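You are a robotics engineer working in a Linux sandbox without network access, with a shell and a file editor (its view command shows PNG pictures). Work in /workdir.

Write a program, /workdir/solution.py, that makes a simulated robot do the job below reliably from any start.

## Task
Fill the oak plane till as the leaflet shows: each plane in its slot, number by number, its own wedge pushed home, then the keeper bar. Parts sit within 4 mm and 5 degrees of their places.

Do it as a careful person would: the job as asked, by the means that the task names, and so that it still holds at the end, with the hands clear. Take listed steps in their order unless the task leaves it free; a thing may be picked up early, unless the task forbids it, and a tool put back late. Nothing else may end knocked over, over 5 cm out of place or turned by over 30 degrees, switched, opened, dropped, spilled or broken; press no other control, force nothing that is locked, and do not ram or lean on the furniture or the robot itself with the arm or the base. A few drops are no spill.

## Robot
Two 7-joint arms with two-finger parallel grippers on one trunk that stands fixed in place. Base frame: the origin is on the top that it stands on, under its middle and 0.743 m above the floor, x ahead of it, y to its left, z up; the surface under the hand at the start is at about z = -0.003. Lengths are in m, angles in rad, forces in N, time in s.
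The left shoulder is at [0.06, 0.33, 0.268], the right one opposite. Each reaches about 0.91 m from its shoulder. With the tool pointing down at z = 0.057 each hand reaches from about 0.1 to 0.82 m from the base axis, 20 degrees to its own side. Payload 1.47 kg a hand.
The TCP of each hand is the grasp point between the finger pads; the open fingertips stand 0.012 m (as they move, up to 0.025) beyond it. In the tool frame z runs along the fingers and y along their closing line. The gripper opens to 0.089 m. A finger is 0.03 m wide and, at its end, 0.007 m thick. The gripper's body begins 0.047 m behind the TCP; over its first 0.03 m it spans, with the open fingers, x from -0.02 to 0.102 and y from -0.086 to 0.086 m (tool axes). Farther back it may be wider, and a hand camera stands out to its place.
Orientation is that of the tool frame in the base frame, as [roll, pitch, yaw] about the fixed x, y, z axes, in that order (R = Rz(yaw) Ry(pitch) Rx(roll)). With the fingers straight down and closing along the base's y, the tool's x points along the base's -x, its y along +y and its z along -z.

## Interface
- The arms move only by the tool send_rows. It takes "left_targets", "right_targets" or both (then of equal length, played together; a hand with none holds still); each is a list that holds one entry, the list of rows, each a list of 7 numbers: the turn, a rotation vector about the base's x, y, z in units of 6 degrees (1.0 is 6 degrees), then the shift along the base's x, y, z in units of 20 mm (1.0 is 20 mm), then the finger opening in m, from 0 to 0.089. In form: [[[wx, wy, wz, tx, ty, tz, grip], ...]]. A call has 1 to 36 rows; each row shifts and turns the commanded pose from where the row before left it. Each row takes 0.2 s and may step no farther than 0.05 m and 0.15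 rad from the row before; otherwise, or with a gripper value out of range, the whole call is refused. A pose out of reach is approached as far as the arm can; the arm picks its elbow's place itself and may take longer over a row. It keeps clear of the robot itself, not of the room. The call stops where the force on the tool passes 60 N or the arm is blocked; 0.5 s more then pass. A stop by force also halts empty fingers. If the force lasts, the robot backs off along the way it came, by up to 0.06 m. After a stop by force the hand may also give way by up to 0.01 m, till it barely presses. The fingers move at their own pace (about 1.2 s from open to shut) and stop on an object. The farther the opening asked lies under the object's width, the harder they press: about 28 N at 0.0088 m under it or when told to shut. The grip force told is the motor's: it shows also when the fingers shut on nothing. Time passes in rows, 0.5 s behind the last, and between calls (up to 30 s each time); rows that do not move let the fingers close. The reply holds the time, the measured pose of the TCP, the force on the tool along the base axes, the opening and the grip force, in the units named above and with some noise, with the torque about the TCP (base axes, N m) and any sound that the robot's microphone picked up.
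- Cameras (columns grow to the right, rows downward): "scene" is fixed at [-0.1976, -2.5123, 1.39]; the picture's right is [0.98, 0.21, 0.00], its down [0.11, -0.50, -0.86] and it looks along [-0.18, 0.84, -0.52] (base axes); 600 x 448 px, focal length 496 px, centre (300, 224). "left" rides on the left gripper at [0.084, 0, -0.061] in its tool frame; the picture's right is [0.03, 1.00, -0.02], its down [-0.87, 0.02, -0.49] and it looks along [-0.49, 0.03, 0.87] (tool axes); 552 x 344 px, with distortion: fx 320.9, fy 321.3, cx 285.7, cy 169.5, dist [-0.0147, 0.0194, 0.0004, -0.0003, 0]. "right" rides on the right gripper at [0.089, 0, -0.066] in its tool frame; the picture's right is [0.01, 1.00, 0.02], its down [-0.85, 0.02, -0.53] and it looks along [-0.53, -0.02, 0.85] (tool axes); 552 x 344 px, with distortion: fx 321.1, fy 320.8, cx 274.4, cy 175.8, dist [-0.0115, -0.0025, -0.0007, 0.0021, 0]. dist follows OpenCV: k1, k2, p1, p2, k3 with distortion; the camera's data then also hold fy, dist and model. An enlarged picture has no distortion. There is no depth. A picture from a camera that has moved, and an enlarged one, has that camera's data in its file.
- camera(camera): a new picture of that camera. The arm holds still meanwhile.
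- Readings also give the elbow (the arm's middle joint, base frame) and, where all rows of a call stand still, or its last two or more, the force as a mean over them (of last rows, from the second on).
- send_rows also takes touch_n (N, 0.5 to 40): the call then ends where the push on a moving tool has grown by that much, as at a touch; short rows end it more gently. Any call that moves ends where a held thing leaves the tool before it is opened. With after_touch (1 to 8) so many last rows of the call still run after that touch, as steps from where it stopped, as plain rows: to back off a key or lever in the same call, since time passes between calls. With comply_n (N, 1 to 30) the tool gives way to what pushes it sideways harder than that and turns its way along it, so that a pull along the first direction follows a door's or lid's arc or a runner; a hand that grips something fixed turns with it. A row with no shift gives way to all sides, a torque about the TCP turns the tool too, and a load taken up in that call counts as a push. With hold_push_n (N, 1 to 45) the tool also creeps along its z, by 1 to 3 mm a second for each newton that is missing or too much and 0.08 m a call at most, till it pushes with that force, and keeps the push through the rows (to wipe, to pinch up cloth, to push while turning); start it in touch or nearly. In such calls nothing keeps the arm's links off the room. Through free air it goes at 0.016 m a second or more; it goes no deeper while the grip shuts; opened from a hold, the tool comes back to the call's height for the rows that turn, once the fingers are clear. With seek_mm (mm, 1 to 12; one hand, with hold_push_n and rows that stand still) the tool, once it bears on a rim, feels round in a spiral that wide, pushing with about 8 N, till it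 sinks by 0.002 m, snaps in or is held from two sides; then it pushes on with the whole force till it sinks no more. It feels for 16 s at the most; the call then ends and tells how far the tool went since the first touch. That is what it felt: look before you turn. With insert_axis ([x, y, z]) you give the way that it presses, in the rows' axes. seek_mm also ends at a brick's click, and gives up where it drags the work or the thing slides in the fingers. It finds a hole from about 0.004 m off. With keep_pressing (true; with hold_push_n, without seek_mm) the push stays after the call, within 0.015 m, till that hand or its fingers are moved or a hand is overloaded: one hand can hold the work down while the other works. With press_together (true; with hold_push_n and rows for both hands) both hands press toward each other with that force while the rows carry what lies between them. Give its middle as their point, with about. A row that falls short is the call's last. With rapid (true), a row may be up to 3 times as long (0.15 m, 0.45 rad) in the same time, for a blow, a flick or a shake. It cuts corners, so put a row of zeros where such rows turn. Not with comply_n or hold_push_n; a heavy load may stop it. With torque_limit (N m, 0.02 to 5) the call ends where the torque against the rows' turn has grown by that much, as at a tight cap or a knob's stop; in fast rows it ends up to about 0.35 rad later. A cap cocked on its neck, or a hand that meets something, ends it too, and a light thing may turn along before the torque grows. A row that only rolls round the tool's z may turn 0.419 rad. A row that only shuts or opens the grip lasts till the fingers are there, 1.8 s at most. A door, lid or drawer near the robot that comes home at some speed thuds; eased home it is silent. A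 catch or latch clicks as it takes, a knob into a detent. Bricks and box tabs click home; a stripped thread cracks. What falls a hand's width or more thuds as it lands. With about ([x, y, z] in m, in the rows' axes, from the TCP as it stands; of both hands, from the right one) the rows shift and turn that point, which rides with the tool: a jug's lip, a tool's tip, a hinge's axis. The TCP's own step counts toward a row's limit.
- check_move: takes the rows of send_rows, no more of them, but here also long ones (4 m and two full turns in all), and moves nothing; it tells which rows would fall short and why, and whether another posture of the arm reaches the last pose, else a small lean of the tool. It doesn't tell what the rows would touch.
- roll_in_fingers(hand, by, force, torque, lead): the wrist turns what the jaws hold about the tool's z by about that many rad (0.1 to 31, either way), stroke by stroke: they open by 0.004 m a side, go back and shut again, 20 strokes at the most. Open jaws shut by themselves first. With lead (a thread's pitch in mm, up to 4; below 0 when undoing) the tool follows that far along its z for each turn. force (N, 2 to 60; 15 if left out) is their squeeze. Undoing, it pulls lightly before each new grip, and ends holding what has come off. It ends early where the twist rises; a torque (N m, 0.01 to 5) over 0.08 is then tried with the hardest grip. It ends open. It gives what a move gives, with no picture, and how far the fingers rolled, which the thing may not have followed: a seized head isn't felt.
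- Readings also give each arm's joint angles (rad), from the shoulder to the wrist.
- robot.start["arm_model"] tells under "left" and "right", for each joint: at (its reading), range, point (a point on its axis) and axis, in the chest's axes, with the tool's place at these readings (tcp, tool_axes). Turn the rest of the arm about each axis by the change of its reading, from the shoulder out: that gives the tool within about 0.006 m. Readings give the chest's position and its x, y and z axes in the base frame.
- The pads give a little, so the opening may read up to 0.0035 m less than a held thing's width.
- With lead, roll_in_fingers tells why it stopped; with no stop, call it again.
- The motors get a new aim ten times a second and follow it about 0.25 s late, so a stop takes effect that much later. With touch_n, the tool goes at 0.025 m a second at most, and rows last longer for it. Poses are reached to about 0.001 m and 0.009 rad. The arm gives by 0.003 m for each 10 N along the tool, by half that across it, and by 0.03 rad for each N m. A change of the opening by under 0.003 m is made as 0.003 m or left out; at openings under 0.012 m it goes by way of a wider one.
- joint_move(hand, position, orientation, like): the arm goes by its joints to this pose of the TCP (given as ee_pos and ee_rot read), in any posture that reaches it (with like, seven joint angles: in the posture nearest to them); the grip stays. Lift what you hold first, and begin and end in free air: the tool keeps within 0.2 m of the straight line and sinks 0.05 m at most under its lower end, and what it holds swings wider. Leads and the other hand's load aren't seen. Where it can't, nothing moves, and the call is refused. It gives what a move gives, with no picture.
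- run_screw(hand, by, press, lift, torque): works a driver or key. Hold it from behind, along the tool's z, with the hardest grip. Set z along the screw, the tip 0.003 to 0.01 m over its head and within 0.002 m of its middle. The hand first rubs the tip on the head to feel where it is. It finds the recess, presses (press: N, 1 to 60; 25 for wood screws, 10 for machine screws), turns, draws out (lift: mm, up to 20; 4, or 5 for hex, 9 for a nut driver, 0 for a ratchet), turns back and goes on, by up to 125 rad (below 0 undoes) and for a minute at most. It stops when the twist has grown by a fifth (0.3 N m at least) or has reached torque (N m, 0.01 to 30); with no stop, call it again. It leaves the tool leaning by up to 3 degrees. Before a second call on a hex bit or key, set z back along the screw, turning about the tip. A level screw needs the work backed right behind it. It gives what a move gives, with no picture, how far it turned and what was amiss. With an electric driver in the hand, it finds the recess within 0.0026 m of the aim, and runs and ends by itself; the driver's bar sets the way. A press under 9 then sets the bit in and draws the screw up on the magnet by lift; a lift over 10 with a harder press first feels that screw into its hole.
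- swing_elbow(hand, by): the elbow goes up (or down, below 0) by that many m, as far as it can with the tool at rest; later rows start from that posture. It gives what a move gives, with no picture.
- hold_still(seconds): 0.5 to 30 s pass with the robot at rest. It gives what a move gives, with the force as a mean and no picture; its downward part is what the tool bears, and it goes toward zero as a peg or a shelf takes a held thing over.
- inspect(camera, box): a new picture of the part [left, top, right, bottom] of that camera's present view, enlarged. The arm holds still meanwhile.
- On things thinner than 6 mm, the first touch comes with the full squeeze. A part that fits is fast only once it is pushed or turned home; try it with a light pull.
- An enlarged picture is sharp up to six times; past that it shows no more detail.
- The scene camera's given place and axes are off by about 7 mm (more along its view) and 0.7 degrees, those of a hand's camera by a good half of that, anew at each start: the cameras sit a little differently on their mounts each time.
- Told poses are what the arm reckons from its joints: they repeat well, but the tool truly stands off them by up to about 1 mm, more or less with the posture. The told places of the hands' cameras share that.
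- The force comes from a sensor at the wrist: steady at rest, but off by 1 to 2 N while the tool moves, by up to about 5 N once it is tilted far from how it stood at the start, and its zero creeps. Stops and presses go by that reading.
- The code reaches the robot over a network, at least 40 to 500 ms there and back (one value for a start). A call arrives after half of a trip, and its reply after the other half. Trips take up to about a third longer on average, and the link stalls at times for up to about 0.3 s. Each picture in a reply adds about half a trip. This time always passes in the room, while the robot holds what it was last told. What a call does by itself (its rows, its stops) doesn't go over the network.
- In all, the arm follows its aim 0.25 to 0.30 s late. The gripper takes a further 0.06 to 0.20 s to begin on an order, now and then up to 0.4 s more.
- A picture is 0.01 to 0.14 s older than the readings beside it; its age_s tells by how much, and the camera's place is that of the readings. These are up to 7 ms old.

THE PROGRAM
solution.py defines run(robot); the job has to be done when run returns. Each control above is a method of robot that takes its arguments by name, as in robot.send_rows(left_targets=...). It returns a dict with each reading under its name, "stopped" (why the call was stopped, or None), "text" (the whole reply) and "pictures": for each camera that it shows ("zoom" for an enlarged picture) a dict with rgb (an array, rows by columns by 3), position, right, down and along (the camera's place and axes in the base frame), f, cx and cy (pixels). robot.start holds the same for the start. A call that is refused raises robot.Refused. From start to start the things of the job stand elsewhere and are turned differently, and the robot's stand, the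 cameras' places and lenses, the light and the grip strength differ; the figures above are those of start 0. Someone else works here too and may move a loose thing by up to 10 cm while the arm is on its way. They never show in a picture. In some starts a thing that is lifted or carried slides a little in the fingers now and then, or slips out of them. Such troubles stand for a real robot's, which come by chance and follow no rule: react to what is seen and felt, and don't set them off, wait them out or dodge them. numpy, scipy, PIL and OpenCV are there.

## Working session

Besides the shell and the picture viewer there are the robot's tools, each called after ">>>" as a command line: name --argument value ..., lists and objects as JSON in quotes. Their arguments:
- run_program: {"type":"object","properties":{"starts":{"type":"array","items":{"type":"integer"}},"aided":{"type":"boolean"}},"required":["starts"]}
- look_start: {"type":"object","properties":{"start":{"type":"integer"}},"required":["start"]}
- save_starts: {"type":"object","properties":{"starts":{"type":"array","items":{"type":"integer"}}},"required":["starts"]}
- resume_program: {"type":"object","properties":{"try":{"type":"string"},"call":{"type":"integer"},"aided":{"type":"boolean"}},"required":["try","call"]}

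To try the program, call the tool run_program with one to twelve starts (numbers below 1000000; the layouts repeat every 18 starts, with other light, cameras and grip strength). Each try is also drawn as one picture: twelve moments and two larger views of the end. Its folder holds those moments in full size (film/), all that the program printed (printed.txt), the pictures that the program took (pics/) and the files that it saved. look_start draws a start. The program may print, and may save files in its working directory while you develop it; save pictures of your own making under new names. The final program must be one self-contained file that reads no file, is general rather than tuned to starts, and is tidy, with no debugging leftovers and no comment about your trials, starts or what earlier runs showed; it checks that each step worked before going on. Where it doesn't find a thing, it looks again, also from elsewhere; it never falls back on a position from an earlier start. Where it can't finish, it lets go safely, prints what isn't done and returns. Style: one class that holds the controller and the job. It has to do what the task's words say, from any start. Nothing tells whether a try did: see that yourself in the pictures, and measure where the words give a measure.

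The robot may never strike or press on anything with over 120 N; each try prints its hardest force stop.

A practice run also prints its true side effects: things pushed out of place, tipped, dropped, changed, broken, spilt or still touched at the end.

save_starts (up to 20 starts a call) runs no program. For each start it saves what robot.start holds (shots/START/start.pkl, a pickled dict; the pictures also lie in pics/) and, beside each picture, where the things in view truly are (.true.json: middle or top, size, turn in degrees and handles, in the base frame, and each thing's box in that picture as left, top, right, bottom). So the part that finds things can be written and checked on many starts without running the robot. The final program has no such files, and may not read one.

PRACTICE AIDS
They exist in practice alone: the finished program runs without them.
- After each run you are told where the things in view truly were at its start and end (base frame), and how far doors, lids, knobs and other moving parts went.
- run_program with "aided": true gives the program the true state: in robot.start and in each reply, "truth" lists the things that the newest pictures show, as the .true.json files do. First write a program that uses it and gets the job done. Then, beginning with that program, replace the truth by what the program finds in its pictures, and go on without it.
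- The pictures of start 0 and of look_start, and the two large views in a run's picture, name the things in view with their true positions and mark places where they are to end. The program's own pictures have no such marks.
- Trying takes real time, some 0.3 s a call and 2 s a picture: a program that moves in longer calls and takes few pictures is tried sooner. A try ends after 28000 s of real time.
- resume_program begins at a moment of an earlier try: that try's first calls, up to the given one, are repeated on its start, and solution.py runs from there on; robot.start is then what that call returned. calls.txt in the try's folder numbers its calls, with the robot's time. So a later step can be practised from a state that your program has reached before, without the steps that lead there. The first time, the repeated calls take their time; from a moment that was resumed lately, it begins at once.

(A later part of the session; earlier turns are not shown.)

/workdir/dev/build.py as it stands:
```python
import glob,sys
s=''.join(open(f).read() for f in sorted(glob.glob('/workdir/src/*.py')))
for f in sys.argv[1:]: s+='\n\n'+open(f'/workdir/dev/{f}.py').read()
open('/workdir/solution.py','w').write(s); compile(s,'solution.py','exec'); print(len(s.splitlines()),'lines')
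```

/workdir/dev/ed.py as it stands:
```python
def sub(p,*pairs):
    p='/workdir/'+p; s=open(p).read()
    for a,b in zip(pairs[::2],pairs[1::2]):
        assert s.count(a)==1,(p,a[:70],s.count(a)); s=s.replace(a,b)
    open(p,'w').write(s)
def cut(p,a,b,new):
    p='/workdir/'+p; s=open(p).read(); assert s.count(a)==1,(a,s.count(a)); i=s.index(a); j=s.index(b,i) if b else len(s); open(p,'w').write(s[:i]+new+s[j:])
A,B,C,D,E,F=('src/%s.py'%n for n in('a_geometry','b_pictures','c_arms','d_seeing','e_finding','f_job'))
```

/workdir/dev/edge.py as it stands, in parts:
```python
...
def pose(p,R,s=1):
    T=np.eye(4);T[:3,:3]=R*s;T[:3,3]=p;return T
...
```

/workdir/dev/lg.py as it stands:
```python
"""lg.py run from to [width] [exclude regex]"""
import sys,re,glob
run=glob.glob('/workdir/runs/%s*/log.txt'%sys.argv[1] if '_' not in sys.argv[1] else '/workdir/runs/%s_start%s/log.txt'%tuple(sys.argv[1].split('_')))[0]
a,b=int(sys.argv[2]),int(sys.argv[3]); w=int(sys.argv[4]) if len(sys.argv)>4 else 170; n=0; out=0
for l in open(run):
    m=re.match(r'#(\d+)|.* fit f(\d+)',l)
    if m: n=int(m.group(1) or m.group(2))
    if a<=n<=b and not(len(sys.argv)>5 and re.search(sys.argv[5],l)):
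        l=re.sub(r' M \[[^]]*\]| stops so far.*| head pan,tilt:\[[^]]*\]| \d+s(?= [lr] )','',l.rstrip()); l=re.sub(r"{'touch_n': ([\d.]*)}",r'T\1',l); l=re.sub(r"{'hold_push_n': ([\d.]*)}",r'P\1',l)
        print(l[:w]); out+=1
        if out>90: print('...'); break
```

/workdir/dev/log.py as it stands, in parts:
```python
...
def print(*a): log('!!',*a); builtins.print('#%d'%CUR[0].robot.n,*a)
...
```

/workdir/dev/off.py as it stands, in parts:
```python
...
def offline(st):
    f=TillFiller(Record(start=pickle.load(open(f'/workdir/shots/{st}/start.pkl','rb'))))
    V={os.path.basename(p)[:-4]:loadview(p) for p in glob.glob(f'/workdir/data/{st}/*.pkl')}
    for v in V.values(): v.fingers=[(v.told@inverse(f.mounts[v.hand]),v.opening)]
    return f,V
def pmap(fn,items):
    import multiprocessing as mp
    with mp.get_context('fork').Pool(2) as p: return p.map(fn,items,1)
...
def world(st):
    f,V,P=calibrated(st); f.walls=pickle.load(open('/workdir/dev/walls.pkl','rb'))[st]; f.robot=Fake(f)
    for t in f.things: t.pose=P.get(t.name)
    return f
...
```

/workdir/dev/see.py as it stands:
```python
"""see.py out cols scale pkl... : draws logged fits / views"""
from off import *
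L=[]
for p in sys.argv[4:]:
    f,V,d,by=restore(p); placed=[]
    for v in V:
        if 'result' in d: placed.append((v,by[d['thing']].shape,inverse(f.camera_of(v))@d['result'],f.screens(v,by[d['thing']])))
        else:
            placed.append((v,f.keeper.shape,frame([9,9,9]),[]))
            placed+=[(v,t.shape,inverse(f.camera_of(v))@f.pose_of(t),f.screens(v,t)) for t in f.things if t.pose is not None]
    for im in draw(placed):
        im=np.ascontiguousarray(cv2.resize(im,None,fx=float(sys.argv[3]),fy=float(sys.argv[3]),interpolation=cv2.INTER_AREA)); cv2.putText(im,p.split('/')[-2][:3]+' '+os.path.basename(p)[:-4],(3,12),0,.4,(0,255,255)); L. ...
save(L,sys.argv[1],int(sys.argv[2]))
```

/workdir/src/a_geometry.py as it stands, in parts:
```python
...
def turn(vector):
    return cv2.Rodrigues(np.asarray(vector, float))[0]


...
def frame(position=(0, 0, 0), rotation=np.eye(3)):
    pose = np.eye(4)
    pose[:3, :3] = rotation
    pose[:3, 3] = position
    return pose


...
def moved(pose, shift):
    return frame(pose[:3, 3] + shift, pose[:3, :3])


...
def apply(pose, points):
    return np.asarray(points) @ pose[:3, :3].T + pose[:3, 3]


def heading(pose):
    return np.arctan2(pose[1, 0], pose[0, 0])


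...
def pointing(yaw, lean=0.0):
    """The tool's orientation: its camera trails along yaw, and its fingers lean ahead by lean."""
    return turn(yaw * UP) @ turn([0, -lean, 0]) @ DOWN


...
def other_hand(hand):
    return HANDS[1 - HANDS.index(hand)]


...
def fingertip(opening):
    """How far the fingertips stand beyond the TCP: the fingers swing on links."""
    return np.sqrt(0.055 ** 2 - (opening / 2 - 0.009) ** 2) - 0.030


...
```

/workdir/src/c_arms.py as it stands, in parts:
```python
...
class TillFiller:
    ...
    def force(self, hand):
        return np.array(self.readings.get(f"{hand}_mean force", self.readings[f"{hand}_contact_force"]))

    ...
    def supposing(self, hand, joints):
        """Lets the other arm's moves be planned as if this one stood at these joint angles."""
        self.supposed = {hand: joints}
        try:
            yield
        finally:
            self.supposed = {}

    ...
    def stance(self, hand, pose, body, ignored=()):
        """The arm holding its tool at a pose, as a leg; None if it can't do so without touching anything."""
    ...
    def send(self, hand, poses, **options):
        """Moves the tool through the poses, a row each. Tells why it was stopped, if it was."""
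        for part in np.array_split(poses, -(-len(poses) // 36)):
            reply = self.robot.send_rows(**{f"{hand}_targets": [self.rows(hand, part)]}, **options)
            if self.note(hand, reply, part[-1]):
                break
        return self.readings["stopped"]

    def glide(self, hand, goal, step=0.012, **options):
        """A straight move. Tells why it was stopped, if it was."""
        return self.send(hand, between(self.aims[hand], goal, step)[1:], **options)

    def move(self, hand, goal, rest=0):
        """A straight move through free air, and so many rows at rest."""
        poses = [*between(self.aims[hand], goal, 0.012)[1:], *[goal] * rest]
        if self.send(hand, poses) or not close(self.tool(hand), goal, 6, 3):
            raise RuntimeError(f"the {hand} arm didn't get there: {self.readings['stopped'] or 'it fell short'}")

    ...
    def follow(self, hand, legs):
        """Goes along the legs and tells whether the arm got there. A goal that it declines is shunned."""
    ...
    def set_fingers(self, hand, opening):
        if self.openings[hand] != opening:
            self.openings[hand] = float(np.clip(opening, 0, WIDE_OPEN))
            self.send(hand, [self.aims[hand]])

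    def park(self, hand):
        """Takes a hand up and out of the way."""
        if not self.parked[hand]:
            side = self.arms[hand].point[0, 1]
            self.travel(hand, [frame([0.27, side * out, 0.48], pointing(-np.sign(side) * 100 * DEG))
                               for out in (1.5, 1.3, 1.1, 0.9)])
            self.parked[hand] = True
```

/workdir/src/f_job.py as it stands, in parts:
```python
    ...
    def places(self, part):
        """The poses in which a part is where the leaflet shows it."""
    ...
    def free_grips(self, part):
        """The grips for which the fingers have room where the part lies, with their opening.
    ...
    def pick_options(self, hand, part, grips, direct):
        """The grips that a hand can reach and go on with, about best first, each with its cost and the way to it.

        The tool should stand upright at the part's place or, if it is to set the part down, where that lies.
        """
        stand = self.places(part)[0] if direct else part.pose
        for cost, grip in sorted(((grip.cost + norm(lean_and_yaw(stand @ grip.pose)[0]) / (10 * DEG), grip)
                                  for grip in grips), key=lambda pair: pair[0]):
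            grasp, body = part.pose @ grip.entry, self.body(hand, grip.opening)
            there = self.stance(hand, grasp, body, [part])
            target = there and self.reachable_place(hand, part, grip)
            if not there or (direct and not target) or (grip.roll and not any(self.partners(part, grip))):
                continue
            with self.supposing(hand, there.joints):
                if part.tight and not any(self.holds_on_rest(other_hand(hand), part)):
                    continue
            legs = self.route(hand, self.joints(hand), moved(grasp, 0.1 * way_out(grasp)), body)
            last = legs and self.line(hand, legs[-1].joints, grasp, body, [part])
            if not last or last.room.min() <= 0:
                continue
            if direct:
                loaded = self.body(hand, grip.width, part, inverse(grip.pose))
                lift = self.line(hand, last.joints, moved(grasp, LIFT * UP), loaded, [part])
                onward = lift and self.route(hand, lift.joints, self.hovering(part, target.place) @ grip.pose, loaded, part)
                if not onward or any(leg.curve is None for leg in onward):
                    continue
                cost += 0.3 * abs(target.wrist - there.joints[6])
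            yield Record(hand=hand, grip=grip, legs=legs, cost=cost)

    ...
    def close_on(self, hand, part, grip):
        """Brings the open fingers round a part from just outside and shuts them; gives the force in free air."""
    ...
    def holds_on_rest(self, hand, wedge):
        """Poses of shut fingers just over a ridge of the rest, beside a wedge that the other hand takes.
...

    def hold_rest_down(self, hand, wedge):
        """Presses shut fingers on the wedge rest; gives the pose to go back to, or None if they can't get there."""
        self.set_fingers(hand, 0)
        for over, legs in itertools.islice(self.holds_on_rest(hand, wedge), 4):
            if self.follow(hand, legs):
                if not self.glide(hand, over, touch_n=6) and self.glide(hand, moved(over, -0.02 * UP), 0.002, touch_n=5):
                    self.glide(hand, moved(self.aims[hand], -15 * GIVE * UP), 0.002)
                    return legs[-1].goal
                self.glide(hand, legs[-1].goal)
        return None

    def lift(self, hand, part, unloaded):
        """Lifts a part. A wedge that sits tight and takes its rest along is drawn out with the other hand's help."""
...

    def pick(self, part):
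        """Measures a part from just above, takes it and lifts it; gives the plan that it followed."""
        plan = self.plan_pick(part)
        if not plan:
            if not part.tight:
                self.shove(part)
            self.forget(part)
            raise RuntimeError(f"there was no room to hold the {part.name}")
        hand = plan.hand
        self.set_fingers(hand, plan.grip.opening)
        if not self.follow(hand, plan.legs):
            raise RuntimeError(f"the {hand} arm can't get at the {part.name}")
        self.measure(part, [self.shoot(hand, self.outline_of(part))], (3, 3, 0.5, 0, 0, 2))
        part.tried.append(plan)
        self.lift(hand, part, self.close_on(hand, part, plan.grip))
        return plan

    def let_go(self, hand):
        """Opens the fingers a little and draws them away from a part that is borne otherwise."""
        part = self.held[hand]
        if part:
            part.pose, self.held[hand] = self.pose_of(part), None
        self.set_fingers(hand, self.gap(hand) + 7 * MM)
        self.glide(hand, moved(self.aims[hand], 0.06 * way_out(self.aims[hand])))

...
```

>>> resume_program --try "027_start13" --call 351 --aided true

```text
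start 13: the program ran to its end; ended at 827 s after 17 calls; force stops 0; side effects: tl rest is still touched; tl wedge4 is still touched; picture: runs/029_start13/film.png
truly, at the start (base frame, m): black plane middle [0.366, 0.308, 0.03], turned 173.0 degrees; black wedge middle [0.305, -0.343, 0.014], turned -173.0 degrees; orange plane middle [0.283, 0.202, 0.03], turned 170.0 degrees; orange wedge middle [0.291, -0.221, 0.014], turned -173.0 degrees; cream plane middle [0.329, 0.5, 0.03], turned -132.0 degrees; cream wedge middle [0.42, -0.358, 0.005], turned 81.0 degrees; red plane middle [0.361, 0.379, 0.03], turned -173.0 degrees; red wedge middle [0.295, -0.262, 0.014], turned -173.0 degrees; brown plane middle [0.384, 0.255, 0.03], turned 173.0 degrees; brown wedge middle [0.3, -0.302, 0.014], turned -173.0 degrees; keeper bar middle [0.402, -0.525, 0.001], turned -164.0 degrees; leaflet middle [0.612, -0.004, 0.126], turned -97.0 degrees; oak plane till middle [0.335, -0.014, 0.053], turned -95.0 degrees
truly, at the end (base frame, m): black plane middle [0.349, 0.102, 0.052], turned 175.0 degrees; orange plane middle [0.345, 0.055, 0.052], turned 175.0 degrees; cream plane middle [0.34, 0.002, 0.052], turned 175.0 degrees; cream wedge middle [0.327, 0.003, 0.094], turned 175.0 degrees; red plane middle [0.336, -0.055, 0.052], turned 175.0 degrees; red wedge middle [0.323, -0.054, 0.093], turned 175.0 degrees; brown plane middle [0.33, -0.119, 0.052], turned 176.0 degrees; brown wedge middle [0.302, -0.302, 0.023], turned -175.0 degrees; wedge rest middle [0.3, -0.301, 0.009], turned -85.0 degrees; oak plane till middle [0.335, -0.014, 0.053], turned -95.0 degrees
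l [ 258. -306.4 39.4] [0.1 0.4 0.3] 15.1 r [ 318.9 -371.4 33.8] [-3.9 -0.4 23.7] 0.0 
l [ 258. -306.4 39.5] [ 0.2 0.5 -0.2] 15.1 r [ 319.1 -371.4 33.6] [-5.9 0.2 33.9] 0.0 
l [ 258. -306.4 39.5] [ 0.1 0.4 -0.1] 15.1 r [ 319.4 -371.7 33.3] [-8.2 0.5 44. ] 0.0 
l [ 258. -306.4 39.5] [ 1.2 -3. -5.3] 15.1 r [ 319.4 -371.7 33.3] [-8.1 0.8 43.9] 0.0 edge [0.3, -0.302, 0.014] y-173.0 t0 [0.002, 0.026] rest [0.297, -0.302, 0.0] y-83.0 t0 [-0.007, 0.007] 
l [ 258. -306.3 39.6] [ 2.2 -6.5 -10.2] 15.1 r [ 319.4 -371.7 33.3] [-8.1 0.7 43.8] 0.0 edge [0.3, -0.302, 0.014] y-173.0 t0 [0.002, 0.026] rest [0.297, -0.302, 0.0] y-83.0 t0 [-0.007, 0.007] 
l [ 258.3 -306.2 40.3] [ 3.7 -9.4 -14.9] 15.1 r [ 319.5 -371.7 33.4] [-8. 0.9 44. ] 0.0 edge [0.3, -0.302, 0.014] y-173.0 t0 [0.002, 0.027] rest [0.297, -0.302, 0.001] y-83.0 t0 [-0.007, 0.008] 
l [ 259.1 -305.8 42.7] [ 4.7 -9.3 -15.7] 15.1 r [ 319.7 -371.7 33.8] [-6.9 1.1 44.2] 0.0 edge [0.3, -0.302, 0.017] y-174.0 t2 [0.004, 0.029] rest [0.298, -0.301, 0.003] y-84.0 t1 [-0.007, 0.012] 
l [ 259.4 -305.8 44.8] [ 5.6 -10. -17. ] 15.1 r [ 319.9 -371.5 34.1] [-7.1 1.1 45.3] 0.0 edge [0.301, -0.302, 0.019] y-174.0 t3 [0.006, 0.032] rest [0.298, -0.301, 0.005] y-84.0 t3 [-0.007, 0.016] 
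l [ 260.3 -305.6 47.6] [ 5.7 -11. -17.8] 15.6 r [ 320.2 -371.5 34.5] [-6.7 1.3 46.6] 0.0 edge [0.302, -0.302, 0.021] y-175.0 t4 [0.008, 0.034] rest [0.299, -0.301, 0.007] y-85.0 t4 [-0.007, 0.021] 
l [ 260.8 -305.5 49.4] [ 6.7 -11.9 -19.2] 15.6 r [ 320.4 -371.6 35.1] [-6.7 1.2 47.7] 0.0 edge [0.302, -0.302, 0.023] y-175.0 t5 [0.01, 0.036] rest [0.3, -0.301, 0.009] y-85.0 t5 [-0.007, 0.024]
```

```bash
cd /workdir; grep -n "^==" runs/017_start5/log.txt; ls runs/017_start5 | grep "^s"; python3 dev/build.py log resume
```

```text
47:== black plane 0 #46
81:== orange plane 0 #67
114:== cream plane 0 #87
147:== red plane 0 #107
180:== brown plane 0 #127
213:== black wedge 0 #147
277:== orange wedge 0 #189
326:== cream wedge 0 #216
349:== cream wedge 1 #231
375:== cream wedge 2 #248
392:== cream wedge 3 #259
409:== cream wedge 4 #270
426:== cream wedge 5 #281
443:== cream wedge 6 #292
460:== cream wedge 7 #303
506:== red wedge 0 #328
551:== red wedge 2 #345
570:== red wedge 3 #369
587:== red wedge 4 #391
604:== red wedge 5 #413
621:== red wedge 6 #435
638:== red wedge 7 #457
s0046.pkl
s0067.pkl
s0087.pkl
s0107.pkl
s0127.pkl
s0147.pkl
s0189.pkl
s0216.pkl
s0231.pkl
s0248.pkl
s0259.pkl
s0270.pkl
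s0281.pkl
s0292.pkl
s0303.pkl
s0328.pkl
s0345.pkl
s0369.pkl
s0391.pkl
s0413.pkl
s0435.pkl
s0457.pkl
solution.py
2046 lines
```

```bash
cd /workdir/dev; cat > e41.py <<'EOF'
from ed import *
cut(F,"    def hold_rest_down(","    def pick(",'''    def raise_from_rest(self, hand, down, unloaded):
        """Raises a wedge a little and tells whether it came alone; if it bears its rest's weight, lowers it again."""
        self.move(hand, moved(down, 0.02 * UP), rest=4)
        alone = (unloaded - self.force(hand))[2] < 0.8
        if not alone:
            self.glide(hand, down, 0.003)
        return alone

    def draw_out(self, hand, hold):
        """Pulls a tight wedge out of its groove while the other hand's shut fingers hold the rest down."""
        other, (over, legs), down = other_hand(hand), hold, self.aims[hand]
        self.set_fingers(other, 0)
        if not self.follow(other, legs):
            return
        if not self.glide(other, over, touch_n=6) and self.glide(other, moved(over, -0.02 * UP), 0.002, touch_n=5):
            self.glide(other, moved(self.aims[other], -40 * GIVE * UP), 0.002)
            for _ in range(8):
                self.send(hand, [moved(self.aims[hand], 0.003 * UP)] * 4)
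            self.glide(other, moved(self.aims[other], 0.025 * UP), 0.003)
        self.glide(other, legs[-1].goal)
        self.park(other)

''')
sub(F,"""                if part.tight and not any(self.holds_on_rest(other_hand(hand), part)):
                    continue
""","""                hold = next(self.holds_on_rest(other_hand(hand), part), None) if part.tight else None
            if part.tight and not hold:
                continue
""","legs=legs, cost=cost)","legs=legs, cost=cost, hold=hold)",
"""        self.lift(hand, part, self.close_on(hand, part, plan.grip))
""","""        unloaded, down = self.close_on(hand, part, plan.grip), self.aims[hand]
        if plan.hold:
            self.draw_out(hand, plan.hold)
        part.tight = part.kind == "wedge" and not self.raise_from_rest(hand, down, unloaded)
        if part.tight:
            self.let_go(hand)
            raise RuntimeError(f"the {part.name} sticks in its rest")
        self.move(hand, moved(down, LIFT * UP))
""")
EOF
python3 e41.py; cd ..; python3 dev/build.py log
```

```text
2028 lines
```

>>> run_program --starts '[5,9,11,12,14,16]' --aided true

```text
start 5: the program ran to its end; ended at 1164 s after 464 calls; force stops 0; side effects: none; picture: runs/030_start5/film.png
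truly, at the start (base frame, m): black plane middle [0.275, 0.498, 0.035], turned 169.0 degrees; black wedge middle [0.33, -0.309, 0.019], turned -177.0 degrees; orange plane middle [0.278, 0.201, 0.035], turned 173.0 degrees; orange wedge middle [0.425, -0.261, 0.011], turned 92.0 degrees; cream plane middle [0.303, 0.358, 0.035], turned 178.0 degrees; cream wedge middle [0.467, -0.367, 0.011], turned 164.0 degrees; red plane middle [0.37, 0.417, 0.035], turned -177.0 degrees; red wedge middle [0.328, -0.268, 0.019], turned -177.0 degrees; brown plane middle [0.328, 0.288, 0.035], turned 178.0 degrees; brown wedge middle [0.326, -0.227, 0.019], turned -177.0 degrees; keeper bar middle [0.257, -0.546, 0.006], turned -179.0 degrees; leaflet middle [0.596, 0.011, 0.131], turned -91.0 degrees; oak plane till middle [0.309, 0.007, 0.059], turned -87.0 degrees; wedge rest middle [0.325, -0.268, 0.005], turned -87.0 degrees
truly, at the end (base frame, m): black plane middle [0.308, 0.123, 0.058], turned -177.0 degrees; black wedge middle [0.296, 0.123, 0.099], turned -177.0 degrees; orange plane middle [0.31, 0.075, 0.058], turned -177.0 degrees; orange wedge middle [0.298, 0.075, 0.099], turned -177.0 degrees; cream plane middle [0.312, 0.022, 0.058], turned -177.0 degrees; cream wedge middle [0.3, 0.021, 0.099], turned -177.0 degrees; red plane middle [0.314, -0.035, 0.058], turned -177.0 degrees; red wedge middle [0.497, -0.28, 0.021], turned 150.0 degrees; brown plane middle [0.318, -0.099, 0.058], turned -178.0 degrees; brown wedge middle [0.518, -0.244, 0.019], turned 150.0 degrees; keeper bar middle [0.257, -0.546, 0.006], turned -179.0 degrees
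#115 Trouble: the fingers didn't get round the red plane.
#308 Trouble: the red wedge sticks in its rest.
#339 Trouble: the red wedge sticks in its rest.
#374 Trouble: the red wedge sticks in its rest.
#418 Trouble: the fingers didn't get round the red wedge.
#443 Trouble: the red wedge sticks in its rest.
#445 Trouble: there was no room to hold the red wedge.
#455 Trouble: there was no room to hold the red wedge.
#464 Trouble: there was no room to hold the red wedge.
#464 Not in place: red wedge, brown wedge, oak keeper.
calls 464 clock 1164

start 9: the program ran to its end; ended at 849 s after 422 calls; force stops 0; side effects: none; picture: runs/030_start9/film.png
truly, at the start (base frame, m): black plane middle [0.312, 0.333, 0.025], turned -175.0 degrees; orange plane middle [0.179, 0.209, 0.025], turned -172.0 degrees; cream plane middle [0.375, 0.294, 0.025], turned 11.0 degrees; red plane middle [0.51, 0.477, 0.025], turned -2.0 degrees; brown plane middle [0.443, 0.398, 0.025], turned -178.0 degrees; keeper bar middle [0.236, -0.453, -0.001], turned 26.0 degrees; leaflet middle [0.6, 0.098, 0.124], turned -98.0 degrees; oak plane till middle [0.329, 0.022, 0.047], turned -90.0 degrees
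truly, at the end (base frame, m): black plane middle [0.334, 0.129, 0.046], turned 180.0 degrees; black wedge middle [0.322, 0.129, 0.084], turned -180.0 degrees; orange plane middle [0.333, 0.084, 0.046], turned 180.0 degrees; orange wedge middle [0.322, 0.084, 0.084], turned 180.0 degrees; cream plane middle [0.333, 0.036, 0.046], turned 180.0 degrees; cream wedge middle [0.322, 0.036, 0.084], turned -180.0 degrees; red plane middle [0.332, -0.016, 0.046], turned 180.0 degrees; red wedge middle [0.321, -0.016, 0.084], turned 180.0 degrees; brown plane middle [0.332, -0.075, 0.046], turned 179.0 degrees; brown wedge middle [0.321, -0.075, 0.084], turned 178.0 degrees; keeper bar middle [0.399, 0.021, 0.087], turned -90.0 degrees
truly, parts that move: flat brown box inner wall turns from 90 (shut) to 0 (open) degrees: -0 at the start, -0 to -0 on the way, -0 at the end
#129 Trouble: the fingers didn't get round the brown plane.
#422 The till is filled.
calls 422 clock 849

start 11: the program ran to its end; ended at 756 s after 408 calls; force stops 0; side effects: none; picture: runs/030_start11/film.png
truly, at the start (base frame, m): black plane middle [0.358, 0.244, 0.031], turned 1.0 degrees; black wedge middle [0.305, -0.288, 0.015], turned -168.0 degrees; orange plane middle [0.36, 0.362, 0.031], turned 0.0 degrees; orange wedge middle [0.278, -0.161, 0.015], turned -168.0 degrees; cream plane middle [0.239, 0.524, 0.031], turned -2.0 degrees; cream wedge middle [0.315, -0.33, 0.015], turned -168.0 degrees; red plane middle [0.243, 0.411, 0.031], turned -173.0 degrees; red wedge middle [0.296, -0.246, 0.015], turned -168.0 degrees; brown plane middle [0.275, 0.305, 0.031], turned -180.0 degrees; brown wedge middle [0.416, -0.233, 0.007], turned 110.0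 degrees; keeper bar middle [0.382, -0.453, 0.002], turned -18.0 degrees; leaflet middle [0.583, 0.061, 0.127], turned -87.0 degrees; oak plane till middle [0.287, 0.046, 0.054], turned -87.0 degrees; wedge rest middle [0.294, -0.246, 0.001], turned -78.0 degrees
truly, at the end (base frame, m): black plane middle [0.285, 0.16, 0.053], turned -177.0 degrees; black wedge middle [0.273, 0.16, 0.094], turned -177.0 degrees; orange plane middle [0.287, 0.113, 0.053], turned -177.0 degrees; orange wedge middle [0.275, 0.113, 0.094], turned -177.0 degrees; cream plane middle [0.29, 0.062, 0.053], turned -177.0 degrees; cream wedge middle [0.278, 0.062, 0.094], turned -177.0 degrees; red plane middle [0.292, 0.005, 0.053], turned -177.0 degrees; red wedge middle [0.28, 0.005, 0.094], turned -177.0 degrees; brown plane middle [0.297, -0.057, 0.053], turned -177.0 degrees; brown wedge middle [0.284, -0.058, 0.094], turned -177.0 degrees; keeper bar middle [0.363, 0.05, 0.098], turned 93.0 degrees
truly, parts that move: flat brown box inner wall turns from 90 (shut) to 0 (open) degrees: -0 at the start, -0 to -0 on the way, -0 at the end
#408 The till is filled.
calls 408 clock 756

start 12: the program ran to its end; ended at 727 s after 276 calls; force stops 0; side effects: none; picture: runs/030_start12/film.png
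truly, at the start (base frame, m): black plane middle [0.236, 0.474, 0.03], turned 178.0 degrees; black wedge middle [0.339, -0.196, 0.015], turned 179.0 degrees; orange plane middle [0.247, 0.531, 0.03], turned 168.0 degrees; orange wedge middle [0.341, -0.061, 0.015], turned 179.0 degrees; cream plane middle [0.377, 0.656, 0.03], turned -21.0 degrees; cream wedge middle [0.34, -0.106, 0.015], turned 179.0 degrees; red plane middle [0.284, 0.311, 0.03], turned 177.0 degrees; red wedge middle [0.338, -0.241, 0.015], turned 179.0 degrees; brown plane middle [0.372, 0.401, 0.03], turned 16.0 degrees; brown wedge middle [0.339, -0.151, 0.015], turned 179.0 degrees; keeper bar middle [0.363, -0.342, 0.002], turned 20.0 degrees; leaflet middle [0.571, 0.066, 0.127], turned -92.0 degrees; oak plane till middle [0.324, 0.125, 0.053], turned -92.0 degrees; wedge rest middle [0.337, -0.151, 0.002], turned -91.0 degrees
truly, at the end (base frame, m): black plane middle [0.332, 0.236, 0.052], turned 178.0 degrees; black wedge middle [0.32, 0.237, 0.091], turned 179.0 degrees; orange plane middle [0.331, 0.191, 0.052], turned 178.0 degrees; orange wedge middle [0.339, -0.057, 0.017], turned 179.0 degrees; cream plane middle [0.328, 0.14, 0.052], turned 178.0 degrees; cream wedge middle [0.34, -0.107, 0.015], turned 179.0 degrees; red plane middle [0.326, 0.085, 0.052], turned 179.0 degrees; red wedge middle [0.338, -0.242, 0.015], turned 179.0 degrees; brown plane middle [0.325, 0.023, 0.052], turned 178.0 degrees; brown wedge middle [0.339, -0.152, 0.015], turned 179.0 degrees; keeper bar middle [0.363, -0.342, 0.002], turned 20.0 degrees
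#210 Trouble: the orange wedge slipped out of the right hand.
#222 Trouble: there was no room to hold the orange wedge.
#231 Trouble: there was no room to hold the orange wedge.
#240 Trouble: there was no room to hold the orange wedge.
#249 Trouble: there was no room to hold the orange wedge.
#258 Trouble: there was no room to hold the orange wedge.
#267 Trouble: there was no room to hold the orange wedge.
#276 Trouble: there was no room to hold the orange wedge.
#276 Not in place: orange wedge, cream wedge, red wedge, brown wedge, oak keeper.
calls 276 clock 727

start 14: the program ran to its end; ended at 733 s after 397 calls; force stops 0; side effects: none; picture: runs/030_start14/film.png
truly, at the start (base frame, m): black plane middle [0.119, 0.545, 0.029], turned -148.0 degrees; black wedge middle [0.525, -0.263, 0.007], turned -109.0 degrees; orange plane middle [0.312, 0.225, 0.029], turned -169.0 degrees; orange wedge middle [0.344, -0.156, 0.015], turned -5.0 degrees; cream plane middle [0.383, 0.387, 0.029], turned -168.0 degrees; cream wedge middle [0.34, -0.201, 0.015], turned -5.0 degrees; red plane middle [0.316, 0.311, 0.029], turned -179.0 degrees; brown plane middle [0.201, 0.451, 0.029], turned -165.0 degrees; brown wedge middle [0.336, -0.245, 0.015], turned -5.0 degrees; keeper bar middle [0.347, -0.44, 0.003], turned -167.0 degrees; oak plane till middle [0.347, 0.051, 0.05], turned -84.0 degrees; leaflet middle [0.611, 0.108, 0.128], turned -84.0 degrees; wedge rest middle [0.333, -0.245, 0.003], turned -95.0 degrees
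truly, at the end (base frame, m): black plane middle [0.34, 0.156, 0.049], turned -174.0 degrees; black wedge middle [0.329, 0.154, 0.086], turned -173.0 degrees; orange plane middle [0.344, 0.113, 0.049], turned -174.0 degrees; orange wedge middle [0.333, 0.111, 0.086], turned -173.0 degrees; cream plane middle [0.35, 0.067, 0.049], turned -174.0 degrees; cream wedge middle [0.339, 0.065, 0.086], turned -173.0 degrees; red plane middle [0.355, 0.013, 0.049], turned -174.0 degrees; red wedge middle [0.344, 0.012, 0.086], turned -173.0 degrees; brown plane middle [0.362, -0.043, 0.049], turned -174.0 degrees; brown wedge middle [0.351, -0.045, 0.086], turned -173.0 degrees; keeper bar middle [0.416, 0.059, 0.09], turned -84.0 degrees
truly, parts that move: flat brown box inner wall turns from 90 (shut) to 0 (open) degrees: -0 at the start, -0 to -0 on the way, -0 at the end
#125 Trouble: the fingers didn't get round the red plane.
#397 The till is filled.
calls 397 clock 733

start 16: the program ran to its end; ended at 732 s after 362 calls; force stops 0; side effects: none; picture: runs/030_start16/film.png
truly, at the start (base frame, m): black plane middle [0.26, 0.484, 0.029], turned 180.0 degrees; black wedge middle [0.563, -0.06, 0.005], turned -180.0 degrees; orange plane middle [0.333, 0.423, 0.029], turned 17.0 degrees; cream plane middle [0.247, 0.631, 0.029], turned 171.0 degrees; cream wedge middle [0.47, -0.169, 0.005], turned -145.0 degrees; red plane middle [0.358, 0.734, 0.029], turned -2.0 degrees; red wedge middle [0.282, -0.049, 0.013], turned -165.0 degrees; brown plane middle [0.112, 0.539, 0.029], turned 0.0 degrees; keeper bar middle [0.403, -0.271, 0.0], turned 15.0 degrees; wedge rest middle [0.28, -0.049, 0.0], turned -75.0 degrees; oak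 plane till middle [0.31, 0.24, 0.052], turned -83.0 degrees; leaflet middle [0.593, 0.301, 0.125], turned -80.0 degrees
truly, at the end (base frame, m): black plane middle [0.301, 0.355, 0.051], turned -173.0 degrees; black wedge middle [0.289, 0.353, 0.092], turned -173.0 degrees; orange plane middle [0.306, 0.308, 0.051], turned -173.0 degrees; orange wedge middle [0.294, 0.307, 0.091], turned -173.0 degrees; cream plane middle [0.313, 0.257, 0.051], turned -173.0 degrees; cream wedge middle [0.301, 0.255, 0.091], turned -174.0 degrees; red plane middle [0.319, 0.2, 0.051], turned -173.0 degrees; red wedge middle [0.307, 0.198, 0.091], turned -172.0 degrees; brown plane middle [0.327, 0.138, 0.051], turned -173.0 degrees; brown wedge middle [0.315, 0.136, 0.092], turned -173.0 degrees; keeper bar middle [0.385, 0.249, 0.096], turned -83.0 degrees
truly, parts that move: flat brown box inner wall turns from 90 (shut) to 0 (open) degrees: -0 at the start, -0 to -0 on the way, -0 at the end; flat brown box front wall turns from 90 (shut) to 0 (open) degrees: -0 at the start, -0 to -0 on the way, -0 at the end; flat brown box wall top turns from 90 (shut) to 0 (open) degrees: -0 at the start, -0 to -0 on the way, -0 at the end; flat brown box left front ear turns from 90 (shut) to 0 (open) degrees: -0 at the start, -0 to -0 on the way, -0 at the end
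#362 The till is filled.
calls 362 clock 732
```

```bash
cd /workdir; python3 dev/lg.py 030_5 303 345 170 "set_fingers|swing" | cut -c1-170
```

```text
#303 l close_on<pick 4 T6 [277.1 -271.1 44.1] [180. -10. 2.4] F [-0.2,0.2,-0.3] g 27.3 0
#305 l raise_from_rest<pick 6 [276.8 -271.6 64.3] [180. -9.8 2.4] F [0.1,0.1,-2.3] g 13.5 24
 TRUE red wedge [0.328,-0.269,0.039] -177.0 0 [0.026,0.051] by [0. 0. 20.]
 MOVED brown wedge [0.326,-0.228,0.039] -177.0 0 [0.026,0.051] by [0. 0. 20.]
 MOVED wedge rest [0.325,-0.269,0.025] -87.0 0 [0.018,0.032] by [-1. 0. 20.]
#306 l raise_from_rest<pick 7 [276.6 -271.6 44.4] [180. -10.2 2.4] F [-0.1,0.9,-0.4] g 13.5 24
 TRUE red wedge [0.328,-0.269,0.019] -177.0 0 [0.007,0.032] by [0. 0. -20.]
 MOVED brown wedge [0.326,-0.228,0.019] -177.0 0 [0.006,0.032] by [0. 0. -20.]
 MOVED wedge rest [0.325,-0.27,0.005] -87.0 0 [-0.001,0.012] by [0. -1. -20.]
#308 l let_go<pick 6 [276.8 -271.7 104.1] [180. -10.2 2.4] F [-0.1,0.2,-0.1] g 20.3 0
!! Trouble: the red wedge sticks in its rest.
== red wedge 1 #308
#309 l go<park 3 [276. -271.7 126. ] [180. -10.2 2.4] F [0.1,0.2,0.0] g 20.3 0
 grip left (4,10,13,3,0) open 14 cost 6.8
#313 l pick<fetch 6 [276.7 -272. 144.6] [-179.9 -10.1 2.5] F [0.0,0.2,-0.2] g 27.6 0
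 fit f0314_red_wedge pick share 0.87 of 42 change [0. -0.1 -0.2 0. 0. 0.1] ERR [-0.8 -0.5 0.4] -0.5
#315 l close_on<pick 9 [276.7 -271.9 84.3] [-180. -10.1 2.5] F [0.0,0.1,0.1] g 27.6 0
#316 l close_on<pick 4 T6 [276.6 -271.8 43.7] [-179.9 -10.1 2.5] F [0.0,0.1,-0.1] g 27.6 0
#320 r draw_out<pick 7 [406.5 -202.8 104.9] [180. -35. -177.6] F [-0.2,-0.1,0.7] g 0.0 20
#321 r draw_out<pick 6 T6 [367.6 -205.7 47.5] [180. -35. -177.6] F [0.0,-0.2,0.6] g 0.0 20
#322 r draw_out<pick 10 T5 [367.3 -205.2 40.5] [180. -35. -177.7] F [-0.1,-0.4,0.8] g 0.0 18 STOP row 6 : touch
#323 r draw_out<pick 6 [367.6 -205.1 40.3] [-179.9 -35.6 -177.7] F [-10.1,-3.8,36.3] g 0.0 18
#324 l draw_out<pick 4 [276.5 -271.8 43.8] [179.9 -10.5 2.5] F [0.9,-3.1,-5.3] g 13.5 24
#325 l draw_out<pick 4 [276.7 -271.3 45.2] [-180. -10.2 2.5] F [2.4,-4.0,-7.5] g 13.5 23
 TRUE red wedge [0.328,-0.269,0.02] -178.0 1 [0.007,0.033] by [1. 1. 1.]
 MOVED brown wedge [0.326,-0.228,0.019] -178.0 1 [0.006,0.033] by [0. 0. 0.]
 MOVED wedge rest [0.325,-0.269,0.006] -88.0 1 [-0.001,0.014] by [0. 1. 1.]
#326 l draw_out<pick 4 [277.3 -271.3 47.4] [-179.9 -10.2 2.5] F [2.7,-3.7,-8.6] g 13.5 24
 TRUE red wedge [0.328,-0.269,0.021] -178.0 2 [0.007,0.035] by [0. 0. 1.]
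 MOVED brown wedge [0.326,-0.228,0.02] -178.0 2 [0.006,0.035] by [0. 0. 1.]
 MOVED wedge rest [0.325,-0.269,0.007] -88.0 2 [-0.001,0.016] by [0. 0. 1.]
#327 l draw_out<pick 4 [277.8 -271. 51. ] [-179.9 -10.2 2.5] F [3.7,-4.3,-8.8] g 13.5 24
 TRUE red wedge [0.329,-0.269,0.023] -178.0 3 [0.007,0.039] by [1. 0. 2.]
 MOVED brown wedge [0.327,-0.228,0.022] -178.0 4 [0.006,0.039] by [1. 0. 2.]
 MOVED wedge rest [0.325,-0.269,0.009] -88.0 4 [-0.001,0.019] by [0. 0. 2.]
#328 l draw_out<pick 4 [278.1 -270.2 53.9] [-179.9 -10.3 2.4] F [4.3,-4.5,-9.4] g 13.5 24
 TRUE red wedge [0.329,-0.269,0.024] -178.0 5 [0.006,0.042] by [0. 0. 1.]
 MOVED brown wedge [0.328,-0.227,0.024] -178.0 5 [0.006,0.042] by [1. 1. 2.]
 MOVED wedge rest [0.325,-0.269,0.011] -88.0 5 [-0.001,0.023] by [0. 0. 2.]
#329 l draw_out<pick 4 [278.4 -269.8 56.2] [-179.8 -10.4 2.4] F [4.2,-3.0,-9.1] g 13.5 24
 TRUE red wedge [0.329,-0.268,0.025] -178.0 6 [0.006,0.045] by [0. 1. 1.]
 MOVED brown wedge [0.328,-0.227,0.025] -178.0 6 [0.005,0.044] by [0. 0. 1.]
 MOVED wedge rest [0.325,-0.269,0.012] -88.0 6 [-0.001,0.025] by [0. 0. 1.]
#330 l draw_out<pick 4 [279. -269.9 58.6] [-179.8 -10.3 2.3] F [4.8,-3.5,-9.7] g 13.5 23
 TRUE red wedge [0.33,-0.268,0.027] -178.0 7 [0.006,0.047] by [1. 0. 2.]
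 MOVED brown wedge [0.329,-0.227,0.026] -178.0 8 [0.005,0.047] by [1. 0. 1.]
 MOVED wedge rest [0.326,-0.268,0.013] -88.0 8 [-0.001,0.028] by [1. 1. 1.]
#331 l draw_out<pick 4 [279.3 -269.2 61.3] [-179.7 -10.5 2.2] F [5.3,-2.0,-9.0] g 13.5 24
 TRUE red wedge [0.33,-0.268,0.028] -179.0 9 [0.006,0.05] by [0. 0. 1.]
 MOVED brown wedge [0.329,-0.227,0.027] -179.0 9 [0.005,0.049] by [0. 0. 1.]
 MOVED wedge rest [0.325,-0.268,0.014] -89.0 9 [-0.001,0.03] by [-1. 0. 1.]
#332 r draw_out<pick 9 [367.3 -205.4 54. ] [180. -35. -177.7] F [0.0,-0.4,0.5] g 0.0 20
 TRUE red wedge [0.326,-0.271,0.032] -178.0 10 [0.009,0.055] by [-4. -3. 4.]
 MOVED brown wedge [0.325,-0.229,0.031] -178.0 10 [0.007,0.054] by [-4. -2. 4.]
 MOVED wedge rest [0.321,-0.271,0.019] -88.0 10 [0.0,0.038] by [-4. -3. 5.]
#333 r draw_out<pick 6 [407.2 -203. 103.5] [180. -34.9 -177.7] F [-0.4,-0.6,0.2] g 0.0 19
#334 r go<park 3 [407.8 -202.7 125.9] [180. -34.9 -177.7] F [-0.1,-0.8,0.4] g 0.0 20
#336 l raise_from_rest<pick 5 [274.7 -273.6 68.8] [-180. -10.4 2.5] F [0.2,0.1,-2.3] g 13.5 24
 TRUE red wedge [0.325,-0.272,0.034] -178.0 10 [0.011,0.058] by [-1. -2. 2.]
 MOVED brown wedge [0.323,-0.231,0.033] -178.0 10 [0.009,0.056] by [-1. -2. 3.]
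 MOVED wedge rest [0.32,-0.273,0.021] -88.0 10 [0.002,0.04] by [-1. -2. 2.]
#337 l raise_from_rest<pick 8 [275.4 -272.5 46. ] [-180. -11. 2.5] F [-0.9,-0.3,1.9] g 13.5 23
 TRUE red wedge [0.327,-0.27,0.02] -177.0 0 [0.007,0.033] by [2. 2. -14.]
 MOVED brown wedge [0.326,-0.229,0.019] -177.0 1 [0.006,0.033] by [3. 2. -14.]
 MOVED wedge rest [0.325,-0.271,0.006] -87.0 1 [-0.001,0.014] by [5. 2. -15.]
 MOVED brown wedge [0.326,-0.229,0.019] -178.0 0 [0.006,0.031] by [0. 0. 0.]
 MOVED wedge rest [0.325,-0.27,0.005] -88.0 0 [-0.001,0.012] by [0. 1. -1.]
#339 l let_go<pick 5 [275.9 -271.9 105.4] [-180. -10.6 2.5] F [-0.1,0.0,-0.3] g 20.3 0
!! Trouble: the red wedge sticks in its rest.
#341 r let_go<empty_hands 5 [269.5 -494.8 539.6] [-179.8 0. -80.2] F [0.1,-0.4,0.5] g 8.1 0
== red wedge 2 #341
#342 l go<park 3 [276.6 -271.7 126.1] [-180. -10.6 2.5] F [0.0,0.3,-0.3] g 20.3 0
 grip right (4,-10,13,0,0) open 14 cost 0.9
```

```bash
cd /workdir/dev; python3 see.py /tmp/a.png 2 1.4 ../runs/027_start13/f0340*.pkl ../runs/030_start5/f0314*.pkl; cat > t26.py <<'EOF'
from off import *
def one(a):
    st,idx=a
    V=offline(st)[1]; f=world(st); out=[]
    for p in f.parts[:idx]: p.pose=f.places(p)[0]; p.done=True
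    part=f.parts[idx]; pose=part.pose
    for h in HANDS: f.park(h)
    for hand in HANDS:
        o=other_hand(hand)
        for g in f.free_grips(part):
            if g.what[0]!=4 or g.roll: continue
            there=f.stance(hand,pose@g.entry,f.body(hand,g.opening),[part])
            if not there: continue
            res=[]
            with f.supposing(hand,there.joints):
                for along,across,op in ((26,21,0),(26,-21,0),(40,21,0),(40,-21,0),(4,42,0),(4,-42,0),(25,42,0),(25,-42,0),(45,42,0),(45,-42,0),(40,0,.028),(50,0,.028),(60,0,.028)):
                    body=f.body(o,op); tips=apply(pose,np.array([along*f.scale,across,20])*MM)
                    for aside,ahead,yaw in itertools.product((0,15,25,35,45) if across else (0,),(0,20,-20,35,-35,45),(0,180,90,-90) if across else (0,180)):
                        R=turn(-np.sign(across)*aside*DEG*pose[:3,0])@turn(ahead*DEG*pose[:3,1])@pointing(heading(pose)+yaw*DEG)
                        if f.stance(o,frame(tips-fingertip(op)*R[:,2]-.005*UP,R),body): res.append('%d,%d:%d/%d/%d'%(along,across,aside,ahead,yaw)); break
            out.append('%d %s %s %s'%(st,hand,g.what[1::2],' '.join(res)))
    return '\n'.join(out)
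print(*pmap(one,[(5,8),(13,9)]),sep='\n')
EOF
time python3 t26.py
```

```text
5 left (-30, 0) 4,-42:45/-20/0
5 left (-30, 3) 4,-42:45/-20/0 25,-42:45/-35/-90
5 left (-20, 0) 40,-21:45/45/0 4,-42:45/-20/90 45,-42:25/45/0
5 left (-20, 3) 4,-42:45/-20/90 25,-42:45/-35/-90 45,-42:35/45/90
5 left (-10, 0) 26,-21:45/45/180 40,-21:25/45/0 4,-42:45/-20/90 25,-42:15/45/180 45,-42:15/35/180
5 left (-10, 3) 4,-42:45/-20/90 25,-42:45/20/90 45,-42:35/35/90
5 left (0, 0) 26,-21:35/45/180 40,21:0/45/180 40,-21:0/45/180 25,-42:0/45/180 45,-42:0/35/180 40,0:0/45/180 50,0:0/35/180 60,0:0/35/180
5 left (0, 3) 25,-42:35/45/90 45,-42:25/35/90
5 left (10, 0) 26,-21:25/45/0 40,21:0/35/180 40,-21:0/35/180 4,-42:15/45/0 25,-42:0/35/180 45,-42:0/35/180 40,0:0/35/180 50,0:0/35/180 60,0:0/35/180
5 left (10, 3) 26,-21:35/45/90 40,-21:25/45/90 4,-42:45/20/90 25,-42:25/45/90 45,-42:15/45/90
5 right (-40, 3) 
5 right (-30, 3) 
5 right (-20, 3) 
5 right (-10, 0) 
5 right (-10, 3) 
13 left (-20, 0) 40,-21:45/45/0 4,42:45/-35/180 4,-42:45/-20/90 45,-42:25/45/0
13 left (-20, 3) 4,42:45/-35/180 4,-42:45/-20/90 25,-42:45/-35/-90 45,-42:35/45/90
13 left (-10, 0) 26,-21:45/45/180 40,-21:25/45/0 4,-42:45/-20/90 25,-42:25/45/0 45,-42:15/45/0
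13 left (-10, 3) 4,42:45/-35/90 4,-42:45/-20/90 25,-42:45/20/90 45,-42:35/35/90
13 left (0, 0) 26,-21:35/45/180 40,21:0/45/180 40,-21:0/45/180 25,-42:0/45/180 45,42:0/45/180 45,-42:0/35/180 40,0:0/45/180 50,0:0/35/180 60,0:0/35/180
13 left (0, 3) 25,-42:35/45/90 45,-42:25/35/90
13 right (-40, 3) 4,42:35/-35/90 25,42:35/-35/0
13 right (-30, 3) 4,42:35/-35/90
13 right (-20, 3) 4,42:45/-35/180
13 right (-10, 3) 4,42:45/-35/90
real	0m59.584s
user	1m38.358s
sys	0m0.116s
```

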